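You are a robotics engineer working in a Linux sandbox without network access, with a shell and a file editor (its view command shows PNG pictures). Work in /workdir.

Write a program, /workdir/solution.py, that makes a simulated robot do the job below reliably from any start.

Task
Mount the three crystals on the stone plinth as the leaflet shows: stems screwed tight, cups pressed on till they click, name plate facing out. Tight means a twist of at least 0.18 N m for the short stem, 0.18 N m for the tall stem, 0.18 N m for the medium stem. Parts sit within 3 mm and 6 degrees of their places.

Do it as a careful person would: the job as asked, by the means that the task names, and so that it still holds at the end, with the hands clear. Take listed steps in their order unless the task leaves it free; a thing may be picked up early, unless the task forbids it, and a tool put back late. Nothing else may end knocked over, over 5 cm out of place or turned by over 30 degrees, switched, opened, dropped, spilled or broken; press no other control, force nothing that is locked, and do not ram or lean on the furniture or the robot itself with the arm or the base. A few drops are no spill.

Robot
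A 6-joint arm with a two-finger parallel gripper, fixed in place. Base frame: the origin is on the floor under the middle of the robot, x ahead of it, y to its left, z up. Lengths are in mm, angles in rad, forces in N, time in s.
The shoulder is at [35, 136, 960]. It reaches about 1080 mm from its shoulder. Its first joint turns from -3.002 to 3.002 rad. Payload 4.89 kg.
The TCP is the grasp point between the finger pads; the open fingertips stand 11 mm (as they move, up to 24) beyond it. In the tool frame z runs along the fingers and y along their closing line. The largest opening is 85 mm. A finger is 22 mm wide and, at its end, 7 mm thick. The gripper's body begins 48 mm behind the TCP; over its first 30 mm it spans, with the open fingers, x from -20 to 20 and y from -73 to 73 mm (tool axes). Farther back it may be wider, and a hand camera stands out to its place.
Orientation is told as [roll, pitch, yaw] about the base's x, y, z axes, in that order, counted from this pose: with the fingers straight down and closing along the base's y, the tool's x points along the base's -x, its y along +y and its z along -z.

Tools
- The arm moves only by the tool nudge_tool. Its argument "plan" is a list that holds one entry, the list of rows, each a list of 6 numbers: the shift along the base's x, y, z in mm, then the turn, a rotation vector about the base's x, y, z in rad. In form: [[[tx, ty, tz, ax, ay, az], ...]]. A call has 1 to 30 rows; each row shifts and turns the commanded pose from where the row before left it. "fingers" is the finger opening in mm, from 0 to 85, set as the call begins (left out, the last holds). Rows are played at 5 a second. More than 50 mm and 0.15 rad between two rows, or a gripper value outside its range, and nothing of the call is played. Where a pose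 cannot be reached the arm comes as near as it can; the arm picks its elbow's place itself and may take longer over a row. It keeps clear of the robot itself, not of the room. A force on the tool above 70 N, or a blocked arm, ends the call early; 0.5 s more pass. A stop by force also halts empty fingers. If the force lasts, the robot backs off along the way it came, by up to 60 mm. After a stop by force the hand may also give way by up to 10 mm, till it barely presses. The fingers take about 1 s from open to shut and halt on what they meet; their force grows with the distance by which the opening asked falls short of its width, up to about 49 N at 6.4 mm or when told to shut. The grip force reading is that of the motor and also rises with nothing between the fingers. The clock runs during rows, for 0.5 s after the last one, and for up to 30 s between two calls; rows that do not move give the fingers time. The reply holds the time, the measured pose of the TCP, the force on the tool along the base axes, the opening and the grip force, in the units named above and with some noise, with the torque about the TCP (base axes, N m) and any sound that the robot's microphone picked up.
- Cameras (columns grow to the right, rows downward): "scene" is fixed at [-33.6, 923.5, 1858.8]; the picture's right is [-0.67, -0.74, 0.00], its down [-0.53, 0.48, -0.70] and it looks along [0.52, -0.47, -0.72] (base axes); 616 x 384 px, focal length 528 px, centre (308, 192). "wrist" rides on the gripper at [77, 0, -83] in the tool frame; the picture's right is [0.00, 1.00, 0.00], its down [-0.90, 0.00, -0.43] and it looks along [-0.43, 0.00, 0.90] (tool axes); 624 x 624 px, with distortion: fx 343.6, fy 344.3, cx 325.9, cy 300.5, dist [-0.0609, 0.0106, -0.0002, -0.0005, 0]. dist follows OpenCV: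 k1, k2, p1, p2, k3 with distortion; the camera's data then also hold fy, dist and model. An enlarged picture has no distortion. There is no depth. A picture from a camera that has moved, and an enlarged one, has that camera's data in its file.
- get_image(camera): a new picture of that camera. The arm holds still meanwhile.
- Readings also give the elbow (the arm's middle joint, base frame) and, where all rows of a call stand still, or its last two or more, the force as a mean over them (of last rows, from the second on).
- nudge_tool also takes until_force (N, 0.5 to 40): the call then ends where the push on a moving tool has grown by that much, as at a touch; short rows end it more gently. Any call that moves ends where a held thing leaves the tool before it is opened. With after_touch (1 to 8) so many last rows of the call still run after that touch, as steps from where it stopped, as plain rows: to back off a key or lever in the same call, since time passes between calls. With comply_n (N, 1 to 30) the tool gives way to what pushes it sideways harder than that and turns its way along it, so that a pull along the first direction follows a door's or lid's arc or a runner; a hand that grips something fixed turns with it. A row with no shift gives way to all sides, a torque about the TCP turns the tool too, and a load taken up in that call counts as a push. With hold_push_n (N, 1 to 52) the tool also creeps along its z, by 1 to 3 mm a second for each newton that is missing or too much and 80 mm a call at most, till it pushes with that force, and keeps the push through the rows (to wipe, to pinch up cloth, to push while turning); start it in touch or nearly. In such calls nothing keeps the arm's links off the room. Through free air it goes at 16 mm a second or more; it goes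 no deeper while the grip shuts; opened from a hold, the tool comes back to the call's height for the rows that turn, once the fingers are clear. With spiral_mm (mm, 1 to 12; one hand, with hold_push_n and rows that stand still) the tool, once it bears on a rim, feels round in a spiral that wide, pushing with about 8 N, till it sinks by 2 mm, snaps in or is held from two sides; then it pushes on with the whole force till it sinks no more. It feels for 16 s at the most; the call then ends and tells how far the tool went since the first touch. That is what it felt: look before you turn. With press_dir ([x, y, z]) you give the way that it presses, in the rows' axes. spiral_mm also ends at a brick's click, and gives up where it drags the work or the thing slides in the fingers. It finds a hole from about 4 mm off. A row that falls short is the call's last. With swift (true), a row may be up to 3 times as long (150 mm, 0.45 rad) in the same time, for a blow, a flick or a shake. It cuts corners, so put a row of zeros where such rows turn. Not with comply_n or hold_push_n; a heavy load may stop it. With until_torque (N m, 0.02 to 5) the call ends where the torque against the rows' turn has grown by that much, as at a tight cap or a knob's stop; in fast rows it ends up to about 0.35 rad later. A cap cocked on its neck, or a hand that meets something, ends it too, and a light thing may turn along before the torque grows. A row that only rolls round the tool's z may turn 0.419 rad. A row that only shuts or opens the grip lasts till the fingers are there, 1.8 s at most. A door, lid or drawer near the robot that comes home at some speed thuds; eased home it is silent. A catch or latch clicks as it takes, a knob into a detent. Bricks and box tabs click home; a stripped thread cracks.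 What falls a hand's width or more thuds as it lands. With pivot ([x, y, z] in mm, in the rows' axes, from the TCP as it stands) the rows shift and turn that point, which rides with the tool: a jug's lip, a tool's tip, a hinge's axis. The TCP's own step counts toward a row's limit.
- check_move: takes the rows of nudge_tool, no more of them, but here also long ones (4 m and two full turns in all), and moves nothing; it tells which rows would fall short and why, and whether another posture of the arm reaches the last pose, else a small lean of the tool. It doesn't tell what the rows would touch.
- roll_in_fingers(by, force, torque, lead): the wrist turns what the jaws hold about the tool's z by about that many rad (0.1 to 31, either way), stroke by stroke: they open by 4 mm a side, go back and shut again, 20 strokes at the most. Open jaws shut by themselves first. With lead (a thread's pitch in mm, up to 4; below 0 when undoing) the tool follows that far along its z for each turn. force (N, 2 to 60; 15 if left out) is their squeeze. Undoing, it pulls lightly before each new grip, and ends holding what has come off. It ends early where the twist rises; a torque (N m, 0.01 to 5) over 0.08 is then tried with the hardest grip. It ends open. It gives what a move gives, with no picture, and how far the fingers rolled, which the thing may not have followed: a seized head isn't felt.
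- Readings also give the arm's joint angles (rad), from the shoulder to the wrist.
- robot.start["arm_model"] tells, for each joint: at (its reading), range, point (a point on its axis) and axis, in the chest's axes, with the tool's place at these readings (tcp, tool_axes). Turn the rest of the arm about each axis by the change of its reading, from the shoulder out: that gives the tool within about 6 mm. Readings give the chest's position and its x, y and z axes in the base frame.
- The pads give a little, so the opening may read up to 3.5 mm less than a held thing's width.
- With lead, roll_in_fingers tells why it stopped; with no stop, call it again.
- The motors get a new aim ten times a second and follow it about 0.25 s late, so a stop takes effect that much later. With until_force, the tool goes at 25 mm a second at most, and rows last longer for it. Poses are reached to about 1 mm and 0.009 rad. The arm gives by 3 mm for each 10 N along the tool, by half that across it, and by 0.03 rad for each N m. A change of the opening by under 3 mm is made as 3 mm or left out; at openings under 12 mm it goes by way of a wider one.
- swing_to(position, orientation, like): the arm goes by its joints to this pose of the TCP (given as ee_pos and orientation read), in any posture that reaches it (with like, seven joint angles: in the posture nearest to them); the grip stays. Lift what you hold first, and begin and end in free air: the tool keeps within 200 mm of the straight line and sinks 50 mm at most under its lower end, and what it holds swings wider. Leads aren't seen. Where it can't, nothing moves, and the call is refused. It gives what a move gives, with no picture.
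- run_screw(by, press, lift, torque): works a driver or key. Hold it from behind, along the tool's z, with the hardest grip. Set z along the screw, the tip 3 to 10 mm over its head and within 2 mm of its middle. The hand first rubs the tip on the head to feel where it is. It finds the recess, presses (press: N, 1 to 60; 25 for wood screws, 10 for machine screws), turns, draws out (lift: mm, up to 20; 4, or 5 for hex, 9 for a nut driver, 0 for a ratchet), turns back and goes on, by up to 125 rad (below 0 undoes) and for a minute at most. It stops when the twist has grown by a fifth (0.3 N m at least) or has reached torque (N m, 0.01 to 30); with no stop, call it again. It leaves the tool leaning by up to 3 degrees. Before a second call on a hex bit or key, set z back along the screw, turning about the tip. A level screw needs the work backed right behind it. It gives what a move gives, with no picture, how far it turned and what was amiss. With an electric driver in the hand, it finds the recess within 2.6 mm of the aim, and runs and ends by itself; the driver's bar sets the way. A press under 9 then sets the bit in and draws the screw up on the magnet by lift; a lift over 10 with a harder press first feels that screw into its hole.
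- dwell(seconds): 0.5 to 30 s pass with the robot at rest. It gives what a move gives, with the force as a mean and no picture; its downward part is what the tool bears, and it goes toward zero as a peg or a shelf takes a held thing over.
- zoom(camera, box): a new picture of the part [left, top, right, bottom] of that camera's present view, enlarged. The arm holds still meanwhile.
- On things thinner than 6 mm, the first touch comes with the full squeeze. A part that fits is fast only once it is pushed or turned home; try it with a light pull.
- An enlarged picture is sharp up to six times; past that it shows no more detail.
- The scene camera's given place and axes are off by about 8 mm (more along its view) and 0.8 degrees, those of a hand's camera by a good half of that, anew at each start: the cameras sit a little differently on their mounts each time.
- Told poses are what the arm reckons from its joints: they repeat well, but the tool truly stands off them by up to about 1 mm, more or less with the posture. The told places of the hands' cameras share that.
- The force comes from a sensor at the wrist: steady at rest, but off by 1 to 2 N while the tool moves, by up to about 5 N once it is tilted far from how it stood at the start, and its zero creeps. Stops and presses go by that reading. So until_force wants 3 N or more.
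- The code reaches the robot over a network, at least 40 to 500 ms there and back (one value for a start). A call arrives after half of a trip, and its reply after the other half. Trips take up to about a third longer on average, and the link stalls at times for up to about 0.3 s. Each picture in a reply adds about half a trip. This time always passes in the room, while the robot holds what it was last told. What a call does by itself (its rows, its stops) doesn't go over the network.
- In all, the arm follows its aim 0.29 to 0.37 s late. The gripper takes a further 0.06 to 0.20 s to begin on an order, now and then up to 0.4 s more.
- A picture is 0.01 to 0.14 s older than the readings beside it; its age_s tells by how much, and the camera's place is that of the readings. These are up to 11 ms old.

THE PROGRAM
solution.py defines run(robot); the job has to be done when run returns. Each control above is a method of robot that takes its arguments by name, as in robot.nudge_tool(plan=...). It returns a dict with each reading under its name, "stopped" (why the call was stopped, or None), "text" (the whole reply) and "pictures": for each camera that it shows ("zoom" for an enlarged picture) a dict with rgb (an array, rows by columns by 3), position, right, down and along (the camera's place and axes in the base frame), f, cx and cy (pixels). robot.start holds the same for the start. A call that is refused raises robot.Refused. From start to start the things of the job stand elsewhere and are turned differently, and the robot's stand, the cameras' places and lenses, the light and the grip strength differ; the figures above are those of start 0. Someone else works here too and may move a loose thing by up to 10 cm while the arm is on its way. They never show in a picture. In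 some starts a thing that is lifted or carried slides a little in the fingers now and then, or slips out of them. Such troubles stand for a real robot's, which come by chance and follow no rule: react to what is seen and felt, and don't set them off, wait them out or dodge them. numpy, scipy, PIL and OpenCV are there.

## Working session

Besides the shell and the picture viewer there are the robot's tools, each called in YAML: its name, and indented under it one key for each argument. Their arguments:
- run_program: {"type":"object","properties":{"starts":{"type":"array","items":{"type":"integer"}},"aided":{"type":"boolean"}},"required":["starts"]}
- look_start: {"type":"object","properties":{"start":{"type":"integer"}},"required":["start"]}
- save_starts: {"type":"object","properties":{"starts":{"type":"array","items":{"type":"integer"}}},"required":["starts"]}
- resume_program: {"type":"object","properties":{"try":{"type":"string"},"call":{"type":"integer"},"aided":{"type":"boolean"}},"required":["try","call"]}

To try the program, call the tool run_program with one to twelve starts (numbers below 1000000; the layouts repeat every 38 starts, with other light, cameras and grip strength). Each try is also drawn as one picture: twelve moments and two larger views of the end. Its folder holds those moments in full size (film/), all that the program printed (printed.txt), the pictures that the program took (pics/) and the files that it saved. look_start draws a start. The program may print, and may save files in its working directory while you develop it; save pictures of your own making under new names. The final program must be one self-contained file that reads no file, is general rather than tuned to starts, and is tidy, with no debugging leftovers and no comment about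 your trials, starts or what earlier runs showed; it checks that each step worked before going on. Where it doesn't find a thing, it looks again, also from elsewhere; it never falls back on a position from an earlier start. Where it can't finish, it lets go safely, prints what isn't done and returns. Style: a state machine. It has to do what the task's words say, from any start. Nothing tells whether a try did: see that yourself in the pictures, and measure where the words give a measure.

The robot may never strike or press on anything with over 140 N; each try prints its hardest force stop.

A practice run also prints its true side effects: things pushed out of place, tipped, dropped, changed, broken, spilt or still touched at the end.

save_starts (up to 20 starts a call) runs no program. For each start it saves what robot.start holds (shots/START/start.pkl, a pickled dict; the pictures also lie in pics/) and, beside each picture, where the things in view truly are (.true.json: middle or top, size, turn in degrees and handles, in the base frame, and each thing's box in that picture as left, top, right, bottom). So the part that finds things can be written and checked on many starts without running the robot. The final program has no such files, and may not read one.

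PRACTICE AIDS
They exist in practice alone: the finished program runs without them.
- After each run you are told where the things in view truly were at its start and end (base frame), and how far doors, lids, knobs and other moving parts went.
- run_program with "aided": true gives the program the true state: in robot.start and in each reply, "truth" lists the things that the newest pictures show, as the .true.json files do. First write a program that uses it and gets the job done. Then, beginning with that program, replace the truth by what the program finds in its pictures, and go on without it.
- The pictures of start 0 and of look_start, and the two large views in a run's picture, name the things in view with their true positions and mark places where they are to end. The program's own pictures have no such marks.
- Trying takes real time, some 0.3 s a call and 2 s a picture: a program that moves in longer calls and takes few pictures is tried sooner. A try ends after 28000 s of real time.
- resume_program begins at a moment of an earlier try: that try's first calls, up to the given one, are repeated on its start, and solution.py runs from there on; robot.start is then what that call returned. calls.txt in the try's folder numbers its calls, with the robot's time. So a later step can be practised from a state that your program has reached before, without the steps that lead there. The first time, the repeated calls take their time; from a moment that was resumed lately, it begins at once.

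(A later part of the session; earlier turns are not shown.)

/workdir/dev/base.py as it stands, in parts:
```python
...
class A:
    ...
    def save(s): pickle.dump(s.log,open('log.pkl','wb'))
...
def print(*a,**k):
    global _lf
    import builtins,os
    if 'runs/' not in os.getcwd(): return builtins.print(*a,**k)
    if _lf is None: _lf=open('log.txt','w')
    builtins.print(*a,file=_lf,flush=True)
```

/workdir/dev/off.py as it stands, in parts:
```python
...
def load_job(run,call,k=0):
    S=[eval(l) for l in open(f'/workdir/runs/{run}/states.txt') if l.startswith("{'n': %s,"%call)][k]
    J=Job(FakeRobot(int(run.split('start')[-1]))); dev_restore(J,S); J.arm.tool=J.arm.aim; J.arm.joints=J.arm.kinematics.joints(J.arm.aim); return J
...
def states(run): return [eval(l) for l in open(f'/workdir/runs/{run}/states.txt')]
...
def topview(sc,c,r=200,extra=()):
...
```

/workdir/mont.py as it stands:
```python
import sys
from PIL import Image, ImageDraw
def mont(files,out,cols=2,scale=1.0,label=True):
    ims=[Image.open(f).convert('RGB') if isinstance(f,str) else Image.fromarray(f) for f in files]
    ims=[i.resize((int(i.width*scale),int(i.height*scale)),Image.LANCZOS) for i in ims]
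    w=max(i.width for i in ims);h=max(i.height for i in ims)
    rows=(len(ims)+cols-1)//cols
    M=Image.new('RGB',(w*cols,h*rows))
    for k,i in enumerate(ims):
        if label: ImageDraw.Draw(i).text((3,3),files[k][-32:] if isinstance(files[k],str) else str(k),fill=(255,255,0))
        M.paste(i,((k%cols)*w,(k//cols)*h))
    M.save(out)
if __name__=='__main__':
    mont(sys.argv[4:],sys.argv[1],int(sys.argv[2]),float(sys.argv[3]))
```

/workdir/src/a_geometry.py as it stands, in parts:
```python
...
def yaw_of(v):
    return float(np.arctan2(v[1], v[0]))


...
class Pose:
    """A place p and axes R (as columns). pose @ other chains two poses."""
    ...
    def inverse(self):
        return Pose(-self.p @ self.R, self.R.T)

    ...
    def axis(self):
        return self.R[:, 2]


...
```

```bash
cd /workdir && cat src/h_fitter.py src/i_job.py
```

```text
# ---------------------------------------------------------------- handling the parts

# How far above its seat a part first meets what takes it, and below which it has found its way in.
ENTRY = {"step plate": 15.0, "name plate": 10.0, "rose quartz ball": 8.0, "amethyst point": 18.0, "selenite tower": 7.0}
ENTRY |= dict.fromkeys(STEMS, 10.0) | dict.fromkeys(CUPS, PIN_LENGTH)
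INSIDE = {"step plate": 4.5, "name plate": 6.5, "rose quartz ball": 4.0, "amethyst point": 4.5, "selenite tower": 3.5}
INSIDE |= dict.fromkeys(STEMS, 7.5) | dict.fromkeys(CUPS, 3.5)
LEAD, STROKE = 1.25, 2.1  # the studs' pitch, and how far the hand turns a stem in one go
FIRM = 50.0  # more than any push fit needs
TIGHT = 0.32  # N m: the 0.18 asked for, with a margin for the sensor's noise


def clicked(heard):
    return "snap" in heard or "click" in heard


def centred(name, in_hand):
    """A thing's pose in the tool frame once the fingers have squared it and pushed it to their middle."""
    pinch = in_hand.local(15 * Z)
    if name in WAISTS and abs(in_hand.axis[1]) > 0.7:
        about, swing = in_hand.at(SHAPES[name].middle), turn_onto(in_hand.axis, in_hand.axis * Y)
    elif name in WAISTS:
        about, swing = in_hand.at(pinch * Z), turn_onto(in_hand.axis, in_hand.axis * [1, 0, 1])
    else:
        k = np.argmax(np.abs(in_hand.R[1]))
        pinch[k] = SHAPES[name].solids[0, k]
        about, swing = in_hand.at(pinch), turn_onto(in_hand.R[:, k], in_hand.R[:, k] * Y)
    return in_hand.turned(swing, about).shifted(-about * Y)


class Fitter:
    """Takes things, sets them down and fits them."""

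    def __init__(self, arm, scene):
        self.arm, self.scene = arm, scene
        self.pictured = None  # the held thing's pose in the tool frame, as the camera shows it
        self.clarity = 0.0  # its likeness when the fingers had just shut

    @property
    def edge_on(self):
        """Whether a plate is held by its faces. The camera sees only its rim then, which does not show a slide."""
        return self.arm.gap < 6

    def take(self, move):
        """Goes to a thing, sees that it is still there and shuts the fingers on it."""
        arm, name = self.arm, move.name
        shape, pose = SHAPES[name], self.scene.poses[name]
        tool = pose @ move.grip.hand
        ready = tool.shifted(-APPROACH * tool.axis)
        arm.travel(ready, move.opening)
        view = arm.close_up(pose.at(shape.middle), shape.size + 20)
        view.screens = self.scene.screens(name)
        seen = fit(shape, pose, [view], LEVEL)
        shift = np.linalg.norm(seen.at(shape.middle) - pose.at(shape.middle))
        print("LAST LOOK", name, round(shift, 1), round(likeness(shape, seen, [view], least=0.3), 2), dev_err(name, pose))  # DEV
        if shift > 3 or likeness(shape, seen, [view], least=0.3) < POSSIBLE:
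            raise Trouble(f"the {name} is no longer where it was")
        arm.settle(ready)
        arm.straight(tool, stride=5.0, until_force=9.0)
        if (tool.p - arm.tool.p) @ tool.axis > 2.5:
            arm.straight(ready)
            raise Trouble(f"the fingers met something on their way to the {name}")
        if isinstance(shape, Flat) and move.grip.width > 20:
            self.reach_under(shape, pose, move.grip.width)
        arm.fingers(0)
        arm.fingers(0)
        if not -4.5 < arm.gap - move.grip.width < 3.5 or arm.gap < EMPTY:
            self.let_go(max(move.opening, arm.gap + 4))
            raise Trouble(f"the fingers did not close on the {name}")
        arm.held, arm.in_hand, arm.heard = name, centred(name, arm.tool.inverse() @ pose), ""
        self.clarity, self.pictured = self.picture_hold(arm.in_hand, 10)
        if self.clarity > SURE and apart(shape, self.pictured, arm.in_hand) > 3:
            arm.in_hand = centred(name, self.pictured)

    def reach_under(self, shape, pose, width):
        """Sinks the fingertips past a thin plate's underside, or till they all but touch what it lies on."""
        arm, centre, halves = self.arm, shape.solids[0, :3], shape.solids[0, 3:6]
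        normal = pose.R[:, halves.argmin()] * np.sign(pose.R[2, halves.argmin()])
        corners = arm.tool.at([(x, 0, fingertip(width)) for x in (-11, 11)])
        short = np.min((corners - pose.at(centre)) @ normal) + halves.min()
        if short > 0:
            loose, growth = arm.force, fingertip(width) - fingertip(arm.gap)
            arm.straight(arm.aim.shifted(-(short + growth + 2.5) * normal), stride=0.8, until_force=3.0)
            for _ in range(4):
                arm.play([], rest=2)
                push = (arm.force - loose) @ normal
                print("UNDER", round(short, 1), round(push, 1), arm.tool.p.round(1))  # DEV
                if push < 2:
                    break
                arm.play([arm.aim.shifted(0.3 * push * normal)])
            arm.play([arm.aim.shifted(0.6 * growth * abs(normal @ arm.tool.axis) * normal)])

    def picture_hold(self, guess, reach):
        """Likeness and pose in the tool frame of the held thing, which may have slid up to reach from the guess."""
        arm = self.arm
        if self.edge_on:
            return 0.0, guess
        shape, pose = SHAPES[arm.held], arm.tool @ guess
        views = [arm.close_up(pose.at(shape.middle), shape.size + reach + 5)]
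        views[0].screens = self.scene.screens(arm.held)
        pinch, closing = arm.tool.at(15 * Z), arm.tool.R[:, 1]
        down = unit(closing[2] * closing - Z)
        swivel = 0.0 if isinstance(shape, Ball) else min(0.2, 8 / shape.size)

        def fitted(start, give, spreads):
            seen = fit(shape, start, views, give * np.array([3, 1, 5, 0, swivel, 0]), spreads, arm.tool.R)
            return likeness(shape, seen, views, 0.5, 0.3), seen

        stayed = fitted(pose, 0.12, (1.2, 0.8, 0.5, 0.3))
        swings = np.unique(swivel * np.arange(-reach // 5, reach // 5 + 1))
        slid = max((fitted(pose.turned(turn(swing * closing), pinch).shifted(drop * down), 1.0, (2.5, 1.5, 0.9, 0.5, 0.3))
                    for drop in range(-5, reach + 1, 5) for swing in swings),
                   key=lambda entry: entry[0] - 0.004 * apart(shape, entry[1], pose))
        score, seen = stayed if stayed[0] > 0.75 * slid[0] else slid
        print("HOLD", arm.held, "stay", round(stayed[0], 2), round(apart(shape, stayed[1], pose), 1), "slid", round(slid[0], 2), round(apart(shape, slid[1], pose), 1), "held:", dev_err(arm.held, arm.tool @ arm.in_hand), "seen:", dev_err(arm.held, seen))  # DEV
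        return score, arm.tool.inverse() @ seen

    def check_hold(self):
        """Follows the held thing if it has slid in the fingers; tells how far that was, or inf if it is not made out."""
        arm = self.arm
        score, seen = self.picture_hold(self.pictured, 10)
        if score < 0.7 * self.clarity:
            score, seen = self.picture_hold(self.pictured, 35)
        if score < min(0.5 * self.clarity, POSSIBLE):
            return np.inf
        slid = apart(SHAPES[arm.held], seen, self.pictured)
        if slid > 1.2:
            arm.in_hand = centred(arm.held, seen @ self.pictured.inverse() @ arm.in_hand)
            self.pictured = seen
        return slid

    def lift(self):
        arm = self.arm
        rest = arm.aim
        if arm.straight(rest.shifted(24 * Z), stride=5.0, until_force=16.0):
            arm.straight(rest)
            name = arm.held
            self.let_go(arm.gap + 6)
            raise Trouble(f"the {name} is held down")

    def let_go(self, opening):
        """Opens the fingers and draws them off what they held."""
        arm = self.arm
        if arm.held:
            self.scene.place(arm.held, arm.tool @ arm.in_hand)
        arm.held = None
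        arm.fingers(opening)
        arm.straight(arm.aim.shifted(-APPROACH * arm.aim.axis), stride=9.0)

    def shove(self, name, tool, shift):
        """Pushes a thing gently along with the shut fingertips."""
        arm, over, way = self.arm, tool.shifted(APPROACH * Z), unit(shift)
        arm.travel(over, 0)
        arm.settle(over)
        if arm.straight(tool, stride=3.0, until_force=4.0):
            arm.straight(arm.aim.shifted(1.2 * Z))
        if arm.aim.p[2] > tool.p[2] + 5:
            self.scene.mark(arm.tool.at(fingertip(0) * Z))
            raise Trouble(f"the fingers met something beside the {name}")
        arm.straight(arm.aim.shifted(shift), stride=2.5, until_force=12.0)
        self.scene.place(name, self.scene.poses[name].shifted(max((arm.tool.p - tool.p) @ way - RUN_UP, 0) * way))
        arm.straight(arm.aim.shifted(-RUN_UP * way))
        arm.straight(arm.aim.shifted(25 * Z), stride=5.0)

    def hover(self, goal, height):
        """Brings the held thing exactly above the goal, from nearby."""
        arm = self.arm
        over = (goal @ arm.in_hand.inverse()).shifted(height * Z)
        arm.straight(over, stride=5.0, swing=0.05, rest=1)
        arm.settle(over, arm.in_hand.p)

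    def above(self, goal):
        return (self.arm.tool @ self.arm.in_hand).p[2] - goal.p[2]

    def lower(self, goal, force=4.0):
        """Lowers the held thing till it bears on something; tells how far above the goal that is."""
        arm = self.arm
        arm.straight(arm.aim.shifted(-(self.above(goal) + 6) * Z), stride=1.5, until_force=force)
        print("LOWERED", arm.held, round(self.above(goal), 1))  # DEV
        return self.above(goal)

    def feel_in(self):
        """Feels round for the way in and pushes the held thing down it. Tells whether it sank or is held by the sides."""
        return "two sides" in (self.arm.play([], 10, hold_push_n=8.0, spiral_mm=3.5, press_dir=[0, 0, -1]) or "")

    def slot_in(self, goal):
        """Lowers an end of the held name plate into its holder; where it lands on the rim, tries to either side."""
        for aside in (0, 1.2, -1.2, 2.4, -2.4, 3.6, -3.6):
            there = goal.shifted(aside * goal.R[:, 1])
            self.hover(there, ENTRY["name plate"] + 4)
            if self.lower(there, 6.0) < 4:
                return
        raise Trouble("the name plate did not go in")

    def insert(self, goal):
        """Lowers the held part onto or into what takes it."""
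        name = self.arm.held
        self.hover(goal, ENTRY[name] + 5)
        left = self.lower(goal, 4.0 if name in WAISTS else 6.0)
        if left < -3.5:
            raise Trouble(f"nothing took the {name}")
        if left > INSIDE[name] and name != "rose quartz ball":
            caught = self.feel_in() and self.edge_on  # then it may be deeper than it seems, after a slide
            print("FELT", name, round(self.above(goal), 1))  # DEV
            if self.above(goal) > INSIDE[name] and not caught:
                raise Trouble(f"the {name} did not go in")

    def push_home(self):
        """Pushes down in small steps, and eases off again. Tells whether it clicked or stood a firm push."""
        arm = self.arm
        top, loose, home = arm.tool.p[2], arm.force[2], clicked(arm.heard)
        while not home and top - arm.tool.p[2] < 5 and top - arm.aim.p[2] < 40:
            arm.play([arm.aim.shifted(-1.5 * Z)], rest=2)
            home = clicked(arm.heard) or arm.force[2] - loose > FIRM
            print("PUSH", round(top - arm.tool.p[2], 1), round(arm.force[2] - loose, 1), arm.heard)  # DEV
        arm.play([arm.aim.shifted((arm.tool.p - arm.aim.p) * Z)])
        return home

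    def press(self):
        """Presses the held cup onto its pin and lets go. Tells whether it clicked before it slid in the grip."""
        arm, name = self.arm, self.arm.held
        home = self.push_home() and clicked(arm.heard)
        self.let_go(arm.gap + 16)
        cup = self.scene.poses[name]
        self.scene.place(name, Pose(self.scene.seats(name)[0].p, turn_onto(cup.axis, Z) @ cup.R))
        return home

    def press_with_tips(self, move):
        """Presses a cup that sits on its pin with the fingertips. Tells whether it went home."""
        arm, tool = self.arm, move.goal @ move.grip.hand
        over = tool.shifted(2 * HOVER * Z)
        arm.travel(over, move.opening)
        arm.settle(over)
        arm.heard = ""
        arm.straight(arm.aim.shifted(-(2 * HOVER + 5) * Z), stride=2.0, until_force=5.0)
        print("TIPS", (arm.tool.p - tool.p).round(1))  # DEV
        home = -2.5 < arm.tool.p[2] - tool.p[2] < 8 and self.push_home()
        arm.straight(over, stride=9.0)
        return home

    def free_swing(self, centre, sense):
        """How far the hand can turn one way round the stem that it holds."""
        arm = self.arm
        obstacles = self.scene.obstacles((arm.held,))
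        for angle in np.arange(0.1, STROKE + 0.35, 0.1):
            pose = arm.aim.turned(turn(sense * angle * Z), centre)
            if min(arm.room(obstacles, pose.shifted(-sunk * Z), arm.gap + RELEASE, spare=0.4) for sunk in (0, 5)) < 0:
                break
        return angle - 0.1

    def twist(self, centre):
        """The torque on the hand about an upright axis, in N m."""
        arm = self.arm
        return (arm.moment + np.cross(arm.tool.p - centre, arm.force) / 1000)[2]

    def tighten(self, centre, slack):
        """With the hardest grip, turns on in small steps. Tells whether the twist rose to tight."""
        arm = self.arm
        arm.fingers(0)
        for _ in range(14):
            arm.play([arm.aim.turned(turn(-0.015 * Z), centre)], rest=2)
            if self.twist(centre) - slack >= TIGHT:
                print("TIGHT", round(self.twist(centre) - slack, 2))  # DEV
                return True
        return False

    def screw(self):
        """Turns the held stem down its stud, stroke by stroke, and lets go. Tells whether it came tight."""
        arm = self.arm
        name, home, width, stem = arm.held, arm.aim, arm.gap, arm.tool @ arm.in_hand
        ahead = self.free_swing(stem.p, -1) - 0.2
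        behind = min(self.free_swing(stem.p, 1), STROKE - ahead)
        if ahead + behind < 0.3:
            raise Trouble(f"there is no room to turn the {name}")
        seat = self.scene.seats(name)[0]
        travel = np.clip(self.above(seat), 0, 5)
        self.scene.place(name, seat)
        arm.held = None
        first, turned, drift, slack, tight = 0.0, 0.0, np.zeros(3), self.twist(stem.p), False

        def at(angle, total):
            return home.turned(turn(-angle * Z), stem.p).shifted(drift - min(LEAD * total / (2 * np.pi), travel) * Z)

        while turned <= 50 and not tight:
            loose = arm.force
            arm.fingers(width - 2)
            closing = arm.tool.R[:, 1] * [1, 1, 0]
            drift += 0.1 * np.clip((arm.force - loose) @ closing, -8, 8) * closing
            angles = np.linspace(first, ahead, int(abs(ahead - first) / 0.075) + 2)[1:]
            stopped = arm.play([at(a, turned + a - first) for a in angles], until_torque=0.09)
            last = -turn_vector(arm.tool.R @ home.R.T)[2]
            turned += max(last - first, 0.2)
            tight = bool(stopped or self.twist(stem.p) - slack > 0.12) and self.tighten(stem.p + drift, slack)
            arm.fingers(width + RELEASE)
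            first, last = 0.0 if tight or turned > 50 else -behind, -turn_vector(arm.aim.R @ home.R.T)[2]
            arm.play([at(a, turned) for a in np.linspace(last, first, int(abs(last - first) / 0.28) + 2)[1:]], 2, swift=True)
            slack = self.twist(stem.p)
        print("SCREWED", name, tight, round(turned, 1), round(ahead, 1), round(behind, 1), drift.round(1))  # DEV
        self.let_go(width + RELEASE)
        return tight


# ---------------------------------------------------------------- the job

class Job:
    """The state machine. Each state is a method that does one step, checks it and returns the next state."""

    PATIENCE = 20  # setbacks and extra moves allowed for one part

    def __init__(self, robot):
        self.scene = Scene()
        self.arm = Arm(robot, self.scene)
        self.surveyor = Surveyor(self.arm, self.scene)
        self.planner = Planner(self.arm, self.scene)
        self.fitter = Fitter(self.arm, self.scene)
        self.surveyed = False
        self.plinth_fresh = False  # whether the plinth was measured anew for the due part
        self.errands = []  # (part, place to keep it away from) for parts to be moved before their turn
        self.fastened = set()  # stems that came tight and cups that clicked
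        self.name = self.move = self.trouble = None
        self.setbacks = 0  # with the due part
        self.stumbles = 0  # setbacks since it was last taken
        self.misses = 0  # tries at its seat that failed since the plinth was measured

    def work(self):
        state = self.survey
        state = dev_first(self, state)  # DEV
        while state:
            try:
                dev_state(self, state)  # DEV
                state = state()
            except Trouble as trouble:
                print(f"Setback: {trouble}.")
                self.trouble = trouble
                self.setbacks += 1
                state = self.recover if self.setbacks <= self.PATIENCE else self.give_up

    @property
    def twist(self):
        """Makes each new look after a setback come from elsewhere."""
        return (0.0, 0.6, -0.6)[self.setbacks % 3]

    def survey(self):
        self.surveyor.overview(self.twist / 2)
        self.surveyor.measure_plinth()
        self.surveyed = True
        return self.search

    def search(self):
        if self.name in self.scene.poses and self.name not in self.scene.mounted:
            self.surveyor.doubt(self.name)
        self.surveyor.search(getattr(self.trouble, "near", None), self.twist)
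        self.errands = [(name, None) for name in WAISTS if name in self.scene.poses and name != self.scene.due
                        and name not in self.scene.mounted and self.planner.shut_in_later(name)]
        return self.locate

    def locate(self):
        if not self.scene.due:
            return self.review
        self.name = self.errands[0][0] if self.errands else self.scene.due
        if self.errands and self.name not in self.scene.poses:
            self.errands.pop(0)
            return self.locate
        self.scene.place(self.name, self.surveyor.inspect(self.name, self.twist))
        return self.plan_errand if self.errands else self.decide

    def plan_errand(self):
        self.move = self.planner.plan(self.name, False, shun=self.errands[0][1])
        if not self.move:
            self.errands.pop(0)
        return self.grasp if self.move else self.locate

    def seated(self, name):
        aside, up, angle = self.scene.misfit(name, self.scene.poses[name])
        print("MISFIT", name, round(aside, 1), round(up, 1), round(angle, 3))  # DEV
        return np.hypot(aside, up) < 2.8 and angle < 0.1

    def started(self, name):
        """Whether a stem or cup is on its stud or pin, from which it must not be pulled."""
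        aside, up, angle = self.scene.misfit(name, self.scene.poses[name])
        return name in STEMS + CUPS and aside < 3.5 and up < 7.5 and angle < 0.15

    def decide(self):
        """Ticks the due part off if it is seen to be mounted; otherwise plans its next move."""
        scene, name = self.scene, self.name
        if not self.seated(name) and (self.misses or scene.misfit(name, scene.poses[name])[0] < 15):
            self.surveyor.remeasure_plinth(self.twist)
            self.plinth_fresh, self.misses = True, 0
        if self.seated(name) and (name in self.fastened or name not in STEMS + CUPS):
            print(f"Mounted: {name}.")
            scene.mounted.append(name)
            self.plinth_fresh, self.setbacks, self.misses = False, 0, 0
            return self.locate
        self.fastened.discard(name)
        if name in CUPS and self.started(name):
            return self.press
        self.move = self.planner.in_place(name) if self.started(name) else self.planner.plan(name)
        return self.grasp if self.move else self.make_room

    def make_room(self):
        """For a part that cannot be taken: has a neighbour moved, or pushes the part itself out of its corner."""
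        name, point = self.name, self.scene.poses[self.name].p
        blocker = self.planner.blocker(name)
        if blocker:
            self.errands.append((blocker, point))
            raise Trouble(f"the {blocker} is in the way of the {name}")
        push = not self.started(name) and self.planner.shove(name)
        if not push:
            raise Lost(f"there is no way to take the {name}", point)
        self.fitter.shove(name, *push)
        raise Trouble(f"the {name} had to be pushed clear")

    def grasp(self):
        move, self.stumbles = self.move, 0
        print("MOVE", move.name, move.final, "w", move.grip.width, "slant", round(np.degrees(move.grip.slant)), "open", move.opening, "merit", round(move.merit, 1), move.goal.p.round(0), round(move.goal.axis[2], 2))  # DEV
        self.planner.tried[move.name].append(self.scene.poses[move.name] @ move.grip.hand)
        self.fitter.take(move)
        if move.final and self.started(move.name):
            return self.fasten
        self.fitter.lift()
        return self.carry

    def redirect(self, mount):
        """Chooses a goal for the held part as it now sits in the fingers."""
        slid = apart(SHAPES[self.name], self.arm.in_hand, self.move.grip.hand.inverse())
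        move = self.planner.amend(self.move, mount and self.move.final and (slid < 6 or self.name not in STEMS + CUPS))
        self.move = move or self.move
        return self.carry if move else self.put_back

    def carry(self):
        """Takes the held part to above its goal and sees that it has not slid in the fingers."""
        arm, name, move = self.arm, self.name, self.move
        if apart(SHAPES[name], arm.in_hand, move.grip.hand.inverse()) > 3:
            return self.redirect(True)
        height = HOVER + ENTRY[name] * (move.final or name == "name plate")
        arm.travel((move.goal @ arm.in_hand.inverse()).shifted(height * Z))
        if self.fitter.check_hold() > 3:
            raise Trouble(f"the {name} slid in the fingers")
        return self.insert if move.final else self.set_down

    def set_down(self):
        goal = self.move.goal
        if self.name == "name plate" and abs(goal.R[2, 0]) > 0.9:
            self.fitter.slot_in(goal)
        else:
            self.fitter.hover(goal, HOVER)
            left = self.fitter.lower(goal.shifted(-4 * Z)) - 4
            if left > 5.5 and not self.fitter.edge_on and self.fitter.check_hold() < 3:
                self.scene.mark(goal.p + left * Z)
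                raise Trouble(f"something is under the {self.name}")
        self.fitter.let_go(self.arm.gap + RELEASE + 3)
        if self.errands:
            self.errands.pop(0)
        else:
            self.setbacks += 1
        return self.locate if self.setbacks <= self.PATIENCE else self.give_up

    def put_back(self):
        """Returns the held part to where it was taken from."""
        arm, place = self.arm, self.scene.poses[self.arm.held]
        arm.travel((place @ arm.in_hand.inverse()).shifted(HOVER * Z))
        self.fitter.lower(place)
        self.fitter.let_go(arm.gap + 6)
        raise Trouble(f"the {self.name} had to be put back")

    def shed(self):
        """Lays the held part down by touch alone: at a free place or, failing that, right below."""
        arm, name = self.arm, self.arm.held
        for _, point in self.planner.free_spots(name, None):
            with contextlib.suppress(Trouble):
                arm.travel(arm.kinematics.posed(point + (2 * SHAPES[name].size + 40) * Z, arm.wrist()))
                break
        if arm.held:
            arm.straight(arm.aim.shifted((self.scene.bench.level - arm.aim.p[2]) * Z), stride=3.0, until_force=4.0)
            self.fitter.let_go(arm.gap + RELEASE + 3)
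        raise Lost(f"the {name} had to be laid down", arm.tool.p)

    def insert(self):
        """Sees that the plinth is where it was, and lowers the held part to its seat."""
        self.misses += 1
        if not self.plinth_fresh and not self.surveyor.plinth_in_place():
            raise Trouble("the plinth is not where it was")
        self.fitter.insert(self.move.goal)
        self.misses = 0
        return self.fasten if self.name in STEMS + CUPS else self.release

    def fasten(self):
        home = self.fitter.screw() if self.name in STEMS else self.fitter.press()
        home = home and not (globals().get("DEV_TIPS") and self.name in CUPS)  # DEV
        if not home:
            raise Trouble(f"the {self.name} is not fast yet")
        self.fastened.add(self.name)
        return self.locate

    def press(self):
        move = self.planner.pressing(self.name)
        if not (move and self.fitter.press_with_tips(move)):
            raise Trouble(f"the {self.name} could not be pressed home")
        self.fastened.add(self.name)
        return self.locate

    def release(self):
        self.fitter.let_go(self.arm.gap + RELEASE)
        self.scene.place(self.name, self.move.goal)
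        self.setbacks += 1
        return self.locate if self.setbacks <= self.PATIENCE + 1 else self.give_up

    def review(self):
        """Looks once more at the crystals, which only rest in their cups."""
        for name in CRYSTALS:
            self.scene.mounted.remove(name)
            self.scene.place(name, self.surveyor.inspect(name, self.twist))
            if not self.seated(name):
                raise Trouble(f"the {name} has shifted")
            self.scene.mounted.append(name)
        return self.withdraw

    def recover(self):
        """Gets clear after a setback. A held part that missed its seat is set down, to be measured anew."""
        arm = self.arm
        arm.back_off()
        if not self.surveyed:
            return self.survey
        if not arm.held:
            return self.search if isinstance(self.trouble, Lost) else self.locate
        self.stumbles += 1
        if self.stumbles > 4 or self.fitter.check_hold() == np.inf:
            return self.shed
        return self.redirect(not self.misses)

    def give_up(self):
        """Lets go of what is held, as gently as it can."""
        with contextlib.suppress(Trouble):
            self.arm.back_off()
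            if self.arm.held:
                self.shed()
        with contextlib.suppress(Trouble):
            if self.arm.held:
                self.fitter.let_go(self.arm.gap + RELEASE)
        return self.withdraw

    def withdraw(self):
        with contextlib.suppress(Trouble):
            self.arm.travel(self.arm.home)
        undone = [name for name in SEATS if name not in self.scene.mounted]
        print(f"Not done: {', '.join(undone)}." if undone else "The crystal stand is complete.")


def run(robot):
    robot = Spy(robot)  # DEV
    Job(robot).work()
```

```bash
cd /workdir && cat dev/off.py; cat dev/h_stop.py; cat dev/h_rand.py; ls runs | tail -20; ls runs/032_start46
```

```text
"""offline harness: exec src, load a run's pictures"""
import glob,pickle,sys,time,os
sys.path.insert(0,'/workdir')
SRC=''.join(open(f).read() for f in sorted(glob.glob('/workdir/src/[a-z]_*.py')))
open('/tmp/allsrc_%d.py'%os.getpid(),'w').write(SRC)
exec(compile(SRC,'/tmp/allsrc_%d.py'%os.getpid(),'exec'))
TRUTH={}; _f=lambda v,d=1:'['+','.join('%.*f'%(d,x) for x in v)+']'
exec(open('/workdir/dev/state.py').read())
from PIL import Image
from mont import mont
np.set_printoptions(precision=2,suppress=True,linewidth=160)
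cv2.setNumThreads(1)
class FakeRobot:
    class Refused(Exception): pass
    def __init__(s,start): s.start=pickle.load(open(f'/workdir/shots/{start%38}/start.pkl','rb'))
class Data:
    def __init__(s,d):
        s.d=d; s.rec=pickle.load(open(d+'/pics.pkl','rb')); s.files=sorted(glob.glob(d+'/pics/*zoom.png'),key=lambda f:int(os.path.basename(f).split('_')[0]))
        s.start=int(d.split('start')[-1]); s.scene=Scene(); s.arm=Arm(FakeRobot(s.start),s.scene); s.sv=Surveyor(s.arm,s.scene)
    def view(s,k):
        v=View.of(dict(s.rec[k],rgb=np.array(Image.open(s.files[k]).convert('RGB'))),s.arm.optics,min(85,s.rec[k]['gap'])); v.file=s.files[k]; v.k=k; return v
    def idx(s,who):
        out=[]
        for k,r in enumerate(s.rec):
            if who in r['who']: out.append(k)
            elif out: break
        return out
    def views(s,who): return [s.view(k) for k in s.idx(who)]
    def basic(s):
        f=s.arm.robot.start['pictures']['scene']; w=f['position']+f['along']*(740-f['position'][2])/f['along'][2]
        s.sv.wide=s.views('overview'); s.sv.read_overview(750*heading(yaw_of(w))); s.near=s.views('measure_plinth'); s.sv.read_plinth(s.near)
        s.truth=s.rec[s.idx('fly_over')[-1]]['truth']
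        return s
def true_flat(t): return level_pose([*t['centre'][:2],t['foot_top_z'][0]],np.radians(t['yaw']))
def draw(v,items,crop=None,size=400):
    im=np.array(Image.open(v.file).convert('RGB')); k=1; o=np.zeros(2)
    if crop is not None:
        c=v.project(crop[0]); r=crop[1]/v.grain(crop[0]); k=size/(2*r); o=c-r
        im=cv2.warpAffine(im,np.array([[k,0,-k*o[0]],[0,k,-k*o[1]]]),(size,size),flags=cv2.INTER_CUBIC)
    for name,pose in items:
        sh=SHAPES[name]; e=sh.outline(pose.local(v.camera.p))
        for (u,w),wt in zip((v.project(pose.at(e[:,:3]))-o)*k,e[:,6]):
            if abs(u)<3000 and abs(w)<3000: cv2.circle(im,(int(u*8),int(w*8)),7,(0,255,0) if wt>0.5 else (0,200,255),-1,cv2.LINE_AA,3)
    return im
def ortho(v,frame,hx,hy,z,res=0.25):
    im=np.array(Image.open(v.file).convert('RGB'))
    pts=grid(frame,np.arange(-hx,hx,res),np.arange(-hy,hy,res))+z*Z
    im=np.ascontiguousarray(sample(im,v.project(pts)).transpose(1,0,2)[::-1])
    for x in np.arange(-(hx//10)*10,hx,10):
        for y in np.arange(-(hy//10)*10,hy,10): cv2.circle(im,(int((x+hx)/res),int((hy-y)/res)-1),2 if x%50==0 and y%50==0 else 1,(0,255,255) if x%50==0 and y%50==0 else (0,0,255),-1)
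    return im
def load_scene(st):
    d=pickle.load(open(f'/workdir/scenes/{st}.pkl','rb')); sc=Scene(); sc.poses={n:Pose(*v) for n,v in d['poses'].items()}; sc.clutter=d['clutter']; b=d['bench']; sc.bench=Bench(Pose(b[0],b[1]),b[2],b[3])
    for n,p in sc.poses.items():
        if n in WAISTS and (p.axis[2]>0.98 or 'ball' in n): p=sc.poses[n]=p.turned(turn_onto(p.axis,Z),p.at(SHAPES[n].middle)); p.p[2]=sc.bench.level+sc.ground(p.p)
    return sc,Arm(FakeRobot(int(st)),sc)
def load_job(run,call,k=0):
    S=[eval(l) for l in open(f'/workdir/runs/{run}/states.txt') if l.startswith("{'n': %s,"%call)][k]
    J=Job(FakeRobot(int(run.split('start')[-1]))); dev_restore(J,S); J.arm.tool=J.arm.aim; J.arm.joints=J.arm.kinematics.joints(J.arm.aim); return J
def why(J,pose,gap,load=None,spare=0.2,ignore=()):
    arm,sc=J.arm,J.scene; b=arm.bodies(pose,gap,load,spare)
    if b is None: return 'unreachable %s'%arm.kinematics.joints(pose)
    G={n:[(p,SHAPES[n].solids)] for n,p in sc.poses.items() if n!=arm.held and n not in ignore}; G['bench']=[(sc.bench.frame,sc.bench.solids())]
    if len(sc.clutter): G['clutter']=[(sc.bench.frame,sc.clutter)]
    return sorted((round(float(Obstacles(g).gap(x)),1),n,k) for n,g in G.items() for k,x in zip(('fingers','hand','arm','load'),b))[:2]
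def states(run): return [eval(l) for l in open(f'/workdir/runs/{run}/states.txt')]
def inspections(run,name):
    """(job, views, truth) for each locate of name"""
    D=Data('/workdir/runs/'+run); S=states(run)
    for a,b in zip(S,S[1:]):
        if a['state']=='locate' and b['name']==name and name in a['poses']:
            J=Job(FakeRobot(D.start)); dev_restore(J,a); D.arm.optics=J.arm.optics
            ks=[k for k,r in enumerate(D.rec) if a['n']<r['n']<=b['n']]
            if ks: TRUTH.update(D.rec[ks[-1]]['truth']); yield J,[D.view(k) for k in ks]
def searches(run):
    D=Data('/workdir/runs/'+run); S=states(run)
    for a,b in zip(S,S[1:]):
        if a['state']=='search':
            def get(a=a,b=b):
                J=Job(FakeRobot(D.start)); dev_restore(J,a); D.arm.optics=J.arm.optics
                ks=[k for k,r in enumerate(D.rec) if a['n']<r['n']<=b['n']]
                TRUTH.update(D.rec[ks[-1]]['truth']); return J,[D.view(k) for k in ks],{k:Pose(*v) for k,v in b['poses'].items()}
            yield a,get
def topview(sc,c,r=200,extra=()):
    im=np.full((600,600,3),255,np.uint8); k=300/r
    P=lambda q:(int(300+(q[0]-c[0])*k),int(300-(q[1]-c[1])*k))
    for q in sc.bench.frame.at(sc.clutter[:,:3]): cv2.circle(im,P(q),int(12*k),(170,170,170),-1)
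    for i,(n,q) in enumerate(sc.poses.items()):
        col=[int(v) for v in np.random.default_rng(i).integers(0,200,3)]
        for s in q.at(skin_balls(SHAPES[n])[:,:3]): cv2.circle(im,P(s),1,col,-1)
    for s in extra: cv2.circle(im,P(s),2,(255,0,0),-1)
    return im
# dev: stop once the part of the resumed state is mounted
_loc=Job.locate
def locate(s):
    return s.withdraw if STATE['name'] in s.scene.mounted else _loc(s)
Job.locate=locate; Job.PATIENCE=9
# dev test: some parts are let fall once, somewhere on their way
_ST=int(_os.getcwd().split('start')[-1]); _RNG=np.random.default_rng(_ST)
_DROP=set(_RNG.choice([n for n in SEATS if 'ball' not in n],4,replace=False))|({'rose quartz ball'} if _ST%2 else set())
Job.PATIENCE=12
_carry=Job.carry
def carry(s):
    if s.name not in _DROP: return _carry(s)
    _DROP.discard(s.name); arm=s.arm; name=s.name
    way=arm.route((s.move.goal @ arm.in_hand.inverse()).shifted((HOVER+ENTRY[name])*Z),round(arm.gap)); k=int(_RNG.integers(0,len(way)))
    arm.play(way[:k]); arm.held=None; arm.play(way[k:k+1],2,fingers=min(arm.gap+14,85)); del s.scene.poses[name]
    raise Lost('TEST DROP %s at %s'%(name,arm.tool.p.round()),arm.tool.p)
Job.carry=carry
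028_start27
029_start23
030_start24
030_start26
030_start28
030_start29
030_start31
030_start32
030_start33
030_start34
030_start35
031_start34
032_start40
032_start41
032_start42
032_start43
032_start45
032_start46
032_start47
032_start48
calls.txt
film.png
log.txt
pics.pkl
printed.txt
solution.py
states.txt
```

```bash
cd /workdir && cat src/d_scene.py | sed -n 1,221p
```

```text
# ---------------------------------------------------------------- the bench and what is on it

def solid_distances(points, frames, solids):
    """Signed distance of each point to each solid; frames holds the axes of each solid."""
    q = np.abs((points - solids[:, None, :3]) @ frames).swapaxes(0, 1)
    is_round = solids[:, 6] > 0
    q[:, is_round, 0] = np.hypot(q[:, is_round, 0], q[:, is_round, 1])
    q[:, is_round, 1] = 0
    q -= solids[:, 3:6]
    return np.linalg.norm(np.maximum(q, 0), axis=2) + np.minimum(q.max(2), 0)


def distances_to(name, pose, points):
    return solid_distances(pose.local(points), np.eye(3), SHAPES[name].solids).min(1)


def shared(name, pose, other, there):
    """The share of the smaller of two things that lies inside the other."""
    if np.linalg.norm(pose.at(SHAPES[name].middle) - there.at(SHAPES[other].middle)) > SHAPES[name].size + SHAPES[other].size:
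        return 0.0
    return max(np.mean(distances_to(other, there, pose.at(SHAPES[name].patch)) < 0.5),
               np.mean(distances_to(name, pose, there.at(SHAPES[other].patch)) < 0.5))


def mosaic(views, points, kind):
    """Mean of a colour's map over the views at a grid of points, and how many views see each."""
    total, count = np.zeros((2, *points.shape[:-1]))
    for view in views:
        seen = view.sees(points)
        total += seen * view.colour(kind, points)
        count += seen
    return total / np.maximum(count, 1), count


def grid(frame, xs, ys):
    x, y = np.meshgrid(xs, ys, indexing="ij")
    return frame.at(np.stack([x, y, np.zeros(x.shape)], axis=2))


def upper_end(values):
    """Where values thin out most sharply, near their highest."""
    highest = np.percentile(values, 99.7)
    counts, borders = np.histogram(values, 34, (highest - 140, highest + 30))
    return borders[1 + np.argmin(np.diff(ndimage.gaussian_filter1d(counts.astype(float), 1.5, mode="nearest")))]


class Bench:
    """The bench top: a frame whose x leads away from the robot, and its bounds in that frame."""

    def __init__(self, frame, low, high):
        self.frame, self.low, self.high = frame, np.array(low), np.array(high)

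    @classmethod
    def seen_in(cls, views, optics, near):
        """Learns the tint of the grey top and finds its sides."""
        steps = np.arange(-1300, 1300, 5.0)
        frame = level_pose((near[0], near[1], BENCH_HEIGHT), 0)
        points = grid(frame, steps, steps)
        inner = points[180:-180, 180:-180]
        tones = np.vstack([sample(view.tones(), view.project(inner))[view.sees(inner)] for view in views])
        counts, borders = np.histogram(tones[:, 1], 45, (-0.45, 0.45))
        common = borders[np.argmax(ndimage.gaussian_filter1d(counts, 1.5))] + 0.01
        optics.tint = np.median(tones[np.abs(tones[:, 1] - common) < 0.06, 1:], axis=0)
        labels, _ = ndimage.label(ndimage.binary_opening(mosaic(views, points, "bench")[0] > 0.6, iterations=2))
        sizes = np.bincount(labels.ravel())[1:]
        if not len(sizes) or sizes.max() < 6000:
            raise Trouble("the bench is not in view")
        top = labels == 1 + sizes.argmax()
        rim = points[top & ~ndimage.binary_erosion(top)]

        def straightness(yaw):
            return np.square(np.unique(np.floor(rim @ heading(yaw) / 8), return_counts=True)[1]).sum()

        frame = level_pose(frame.p, max(yaw_of(near) + np.arange(-1.3, 1.3, 0.004), key=straightness))
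        spread = frame.local(points[top]).T[:2]
        return cls(frame, [-upper_end(-values) - 12 for values in spread], [upper_end(values) + 12 for values in spread])

    @property
    def level(self):
        return self.frame.p[2]

    def inset(self, points):
        """How far points lie inside the bench's sides."""
        q = self.frame.local(points)[..., :2]
        return np.minimum(q - self.low, self.high - q).min(-1)

    def solids(self, leeway=0.0):
        """The top, and walls taken to stand behind it and at its ends, leeway away."""
        (x, y), (hx, hy) = (self.high + self.low) / 2, (self.high - self.low) / 2
        walls = [box(100, 3000, -700, 2000, x + hx + leeway + 100, y)]
        walls += [box(3000, 100, -700, 2000, x, y + side * (hy + leeway + 100)) for side in (-1, 1)]
        return np.array([box(hx + 10, hy, -100, 0, x, y), *walls])


class Obstacles:
    """Solids in the base frame, from groups (pose, solids)."""

    def __init__(self, groups):
        self.frames = np.concatenate([np.tile(pose.R, (len(solids), 1, 1)) for pose, solids in groups])
        self.solids = np.vstack([np.column_stack([pose.at(solids[:, :3]), solids[:, 3:]]) for pose, solids in groups])

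    def distances(self, points, enough):
        middle = points.mean(0, keepdims=True)
        spread = np.linalg.norm(points - middle, axis=1).max()
        near = solid_distances(middle, self.frames, self.solids)[0] < spread + enough
        return solid_distances(points, self.frames[near], self.solids[near]).min(1, initial=enough)

    def gap(self, *bodies, enough=40.0):
        """The least gap to any of the bodies' balls."""
        for balls in bodies:
            enough = min(enough, np.min(self.distances(balls[:, :3], enough + balls[:, 3].max()) - balls[:, 3]))
        return enough

    def hide(self, points, eye):
        """Which points cannot be seen from the eye."""
        rays = points[:, None] + unit(eye - points)[:, None] * np.linspace(2.0, 8.0, 10)[:, None] ** 2
        return (self.distances(rays.reshape(-1, 3), 0.0) < -0.5).reshape(len(points), -1).any(1)


class Scene:
    """Where things are believed to be, and how far a body stays from them."""

    def __init__(self):
        self.bench = None
        self.poses = {}
        self.mounted = []
        self.clutter = np.zeros((0, 7))

    @property
    def due(self):
        """The next part in the leaflet's order."""
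        return next((name for name in SEATS if name not in self.mounted), None)

    @contextlib.contextmanager
    def supposing(self, poses):
        """Lets things stand elsewhere for a while, to plan ahead."""
        real = self.poses
        self.poses = real | poses
        try:
            yield
        finally:
            self.poses = real

    def seats(self, name):
        """The poses in which a part is rightly mounted."""
        count = {"name plate": 1, "step plate": 2}.get(name, 24)
        return [self.poses["plinth"] @ level_pose(SEATS[name], 2 * np.pi * k / count) for k in range(count)]

    def misfit(self, name, pose):
        """How far a part there is from its seat: sideways, upward and in angle."""
        there = self.poses["plinth"].inverse() @ pose
        x, y, z = there.p - SEATS[name]
        yaw = {"name plate": yaw_of(there.R[:, 0]), "step plate": wrapped(yaw_of(there.R[:, 0]), np.pi)}.get(name, 0.0)
        return np.hypot(x, y), z, np.hypot(angle_between(there.axis, Z), yaw)

    def move_plinth(self, pose, riders=()):
        """Notes where the plinth is; what is mounted on it has gone along."""
        change = pose @ self.poses["plinth"].inverse()
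        for name in {"plinth", *self.mounted, *riders}:
            self.place(name, change @ self.poses[name])

    def mark(self, point):
        """Notes that something unnamed reaches up to this point."""
        x, y, z = self.bench.frame.local(point)
        self.clutter = np.vstack([self.clutter, box(15, 15, 0, max(z, 5.0), x, y)])

    def place(self, name, pose):
        """Notes where a thing is; it is no longer part of the unnamed clutter."""
        self.poses[name] = pose
        if len(self.clutter):
            feet = self.bench.frame.at(self.clutter[:, :3] * [1, 1, 0])
            top = pose.at(skin_balls(SHAPES[name])[:, :3])[:, 2].max() - self.bench.level
            self.clutter = self.clutter[distances_to(name, pose, feet + 10 * Z)
                                        > np.where(2 * self.clutter[:, 2] > top + 45, 14, 34)]

    def sight(self, point, eye):
        """How freely the line of sight to a point passes the things round it, up to 15 mm."""
        along = point + np.arange(30, 200, 12.0)[:, None] * unit(eye - point)
        return min([15.0] + [distances_to(name, pose, along).min() for name, pose in self.poses.items()
                             if 12 < np.linalg.norm(pose.at(SHAPES[name].middle) - point) < SHAPES[name].size + 150])

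    def ground(self, points, rim=0.0):
        """How high above the bench the top lies that is under points, or within rim of them."""
        heights = np.zeros(np.shape(points)[:-1])
        for name in TOPS.keys() & self.poses.keys():
            over = np.all(np.abs(self.poses[name].local(points)[..., :2]) < SHAPES[name].solids[0, 3:5] + rim, axis=-1)
            heights = np.maximum(heights, over * TOPS[name])
        return heights

    def free_round(self, points, ignored, heights=(5, 22)):
        """How far the nearest thing is from each of some places, at these heights above the bench."""
        gaps = []
        for height in heights:
            there = points * [1, 1, 0] + (self.bench.level + height) * Z
            gaps += [distances_to(name, pose, there) for name, pose in self.poses.items() if name != ignored]
            gaps.append(solid_distances(self.bench.frame.local(there), np.eye(3), self.clutter).min(1, initial=999) - 15)
        return np.min(gaps, axis=0)

    def overlap(self, name, pose):
        """The largest share of a thing, were it there, that would lie inside another."""
        return max((shared(name, pose, other, there) for other, there in self.poses.items() if other != name), default=0)

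    def could_rest(self, name, pose):
        """Whether a thing there would be over the bench, borne by something and sunk into nothing."""
        gap = self.obstacles((name,)).gap(moved_balls(pose, skin_balls(SHAPES[name])))
        return -7 < gap < 3 and self.overlap(name, pose) < 0.12 and self.bench.inset(pose.at(SHAPES[name].middle)) > 0

    def obstacles(self, ignore=(), leeway=0.0):
        groups = [(pose, SHAPES[name].solids) for name, pose in self.poses.items() if name not in ignore]
        if self.bench:
            groups += [(self.bench.frame, self.bench.solids(leeway)), (self.bench.frame, self.clutter)]
        if "leaflet" not in self.poses:
            groups.append((Pose(), np.array([box(3000, 3000, 0, BENCH_HEIGHT + 280)])))
        return Obstacles(groups)

    def screens(self, *ignore):
        """The known things, which may hide one another from a camera."""
        return Obstacles([(self.bench.frame, self.clutter[:0])]
                         + [(pose, SHAPES[name].solids) for name, pose in self.poses.items() if name not in ignore])
```

```bash
cd /workdir && cat > /tmp/a.py <<'E'
exec(open('/workdir/dev/off.py').read())
ims=[]
for run in ('032_start46','032_start48'):
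    S=[s for s in states(run) if s['state']=='make_room']
    for s in S:
        p=Pose(*s['poses']['step plate']); pl=Pose(*s['poses']['plinth']); r=pl.inverse()@p
        print(run,s['n'],r.p.round(1),round(np.degrees(yaw_of(r.R[:,0])),1),round(r.axis[2],2))
    for s in (S[0],S[-1]):
        J=load_job(run,s['n'],-1); ims.append(topview(J.scene,J.scene.poses['step plate'].p,250))
Image.fromarray(np.vstack([np.hstack(ims[:2]),np.hstack(ims[2:])])).save('/tmp/a.png')
E
OMP_NUM_THREADS=1 timeout 300 python /tmp/a.py
```

```text
032_start46 109 [ 20.4 -74.6   0.8] -179.4 1.0
032_start46 123 [-34.8 -75.    0.6] -179.2 1.0
032_start46 137 [-50.5 -75.2   0.9] -179.3 1.0
032_start46 150 [-37.7 -75.1   0.7] -179.2 1.0
032_start46 192 [-37.9 -75.    1. ] 0.8 1.0
032_start46 234 [-12.3 -74.5   0.9] 0.9 1.0
032_start46 250 [-37.7 -75.2   0.8] 0.8 1.0
032_start46 292 [-12.4 -74.6   1.4] 0.8 1.0
032_start46 306 [ -3.2 -74.5   1.2] 0.9 1.0
032_start46 348 [-72.3 -75.5   0.9] 0.9 1.0
032_start46 362 [-69.2 -79.2   0.5] 3.0 1.0
032_start48 109 [ 9.7 79.1  0.9] -178.6 1.0
032_start48 123 [-32.4  86.    0.5] -178.6 1.0
032_start48 136 [-48.   85.7   0.3] -178.8 1.0
032_start48 149 [-63.9  85.3   0.4] -179.1 1.0
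032_start48 162 [-48.6  85.3   0.7] -179.4 1.0
032_start48 175 [-32.8  85.    0.6] -179.6 1.0
032_start48 188 [-16.7  84.9   0.5] -179.7 1.0
032_start48 202 [-42.4  84.8   0.6] -179.9 1.0
032_start48 244 [-17.   85.    0.7] 0.1 1.0
032_start48 300 [-42.4  84.8   0. ] 0.1 1.0
032_start48 342 [-17.   85.1   0.6] 0.1 1.0
```

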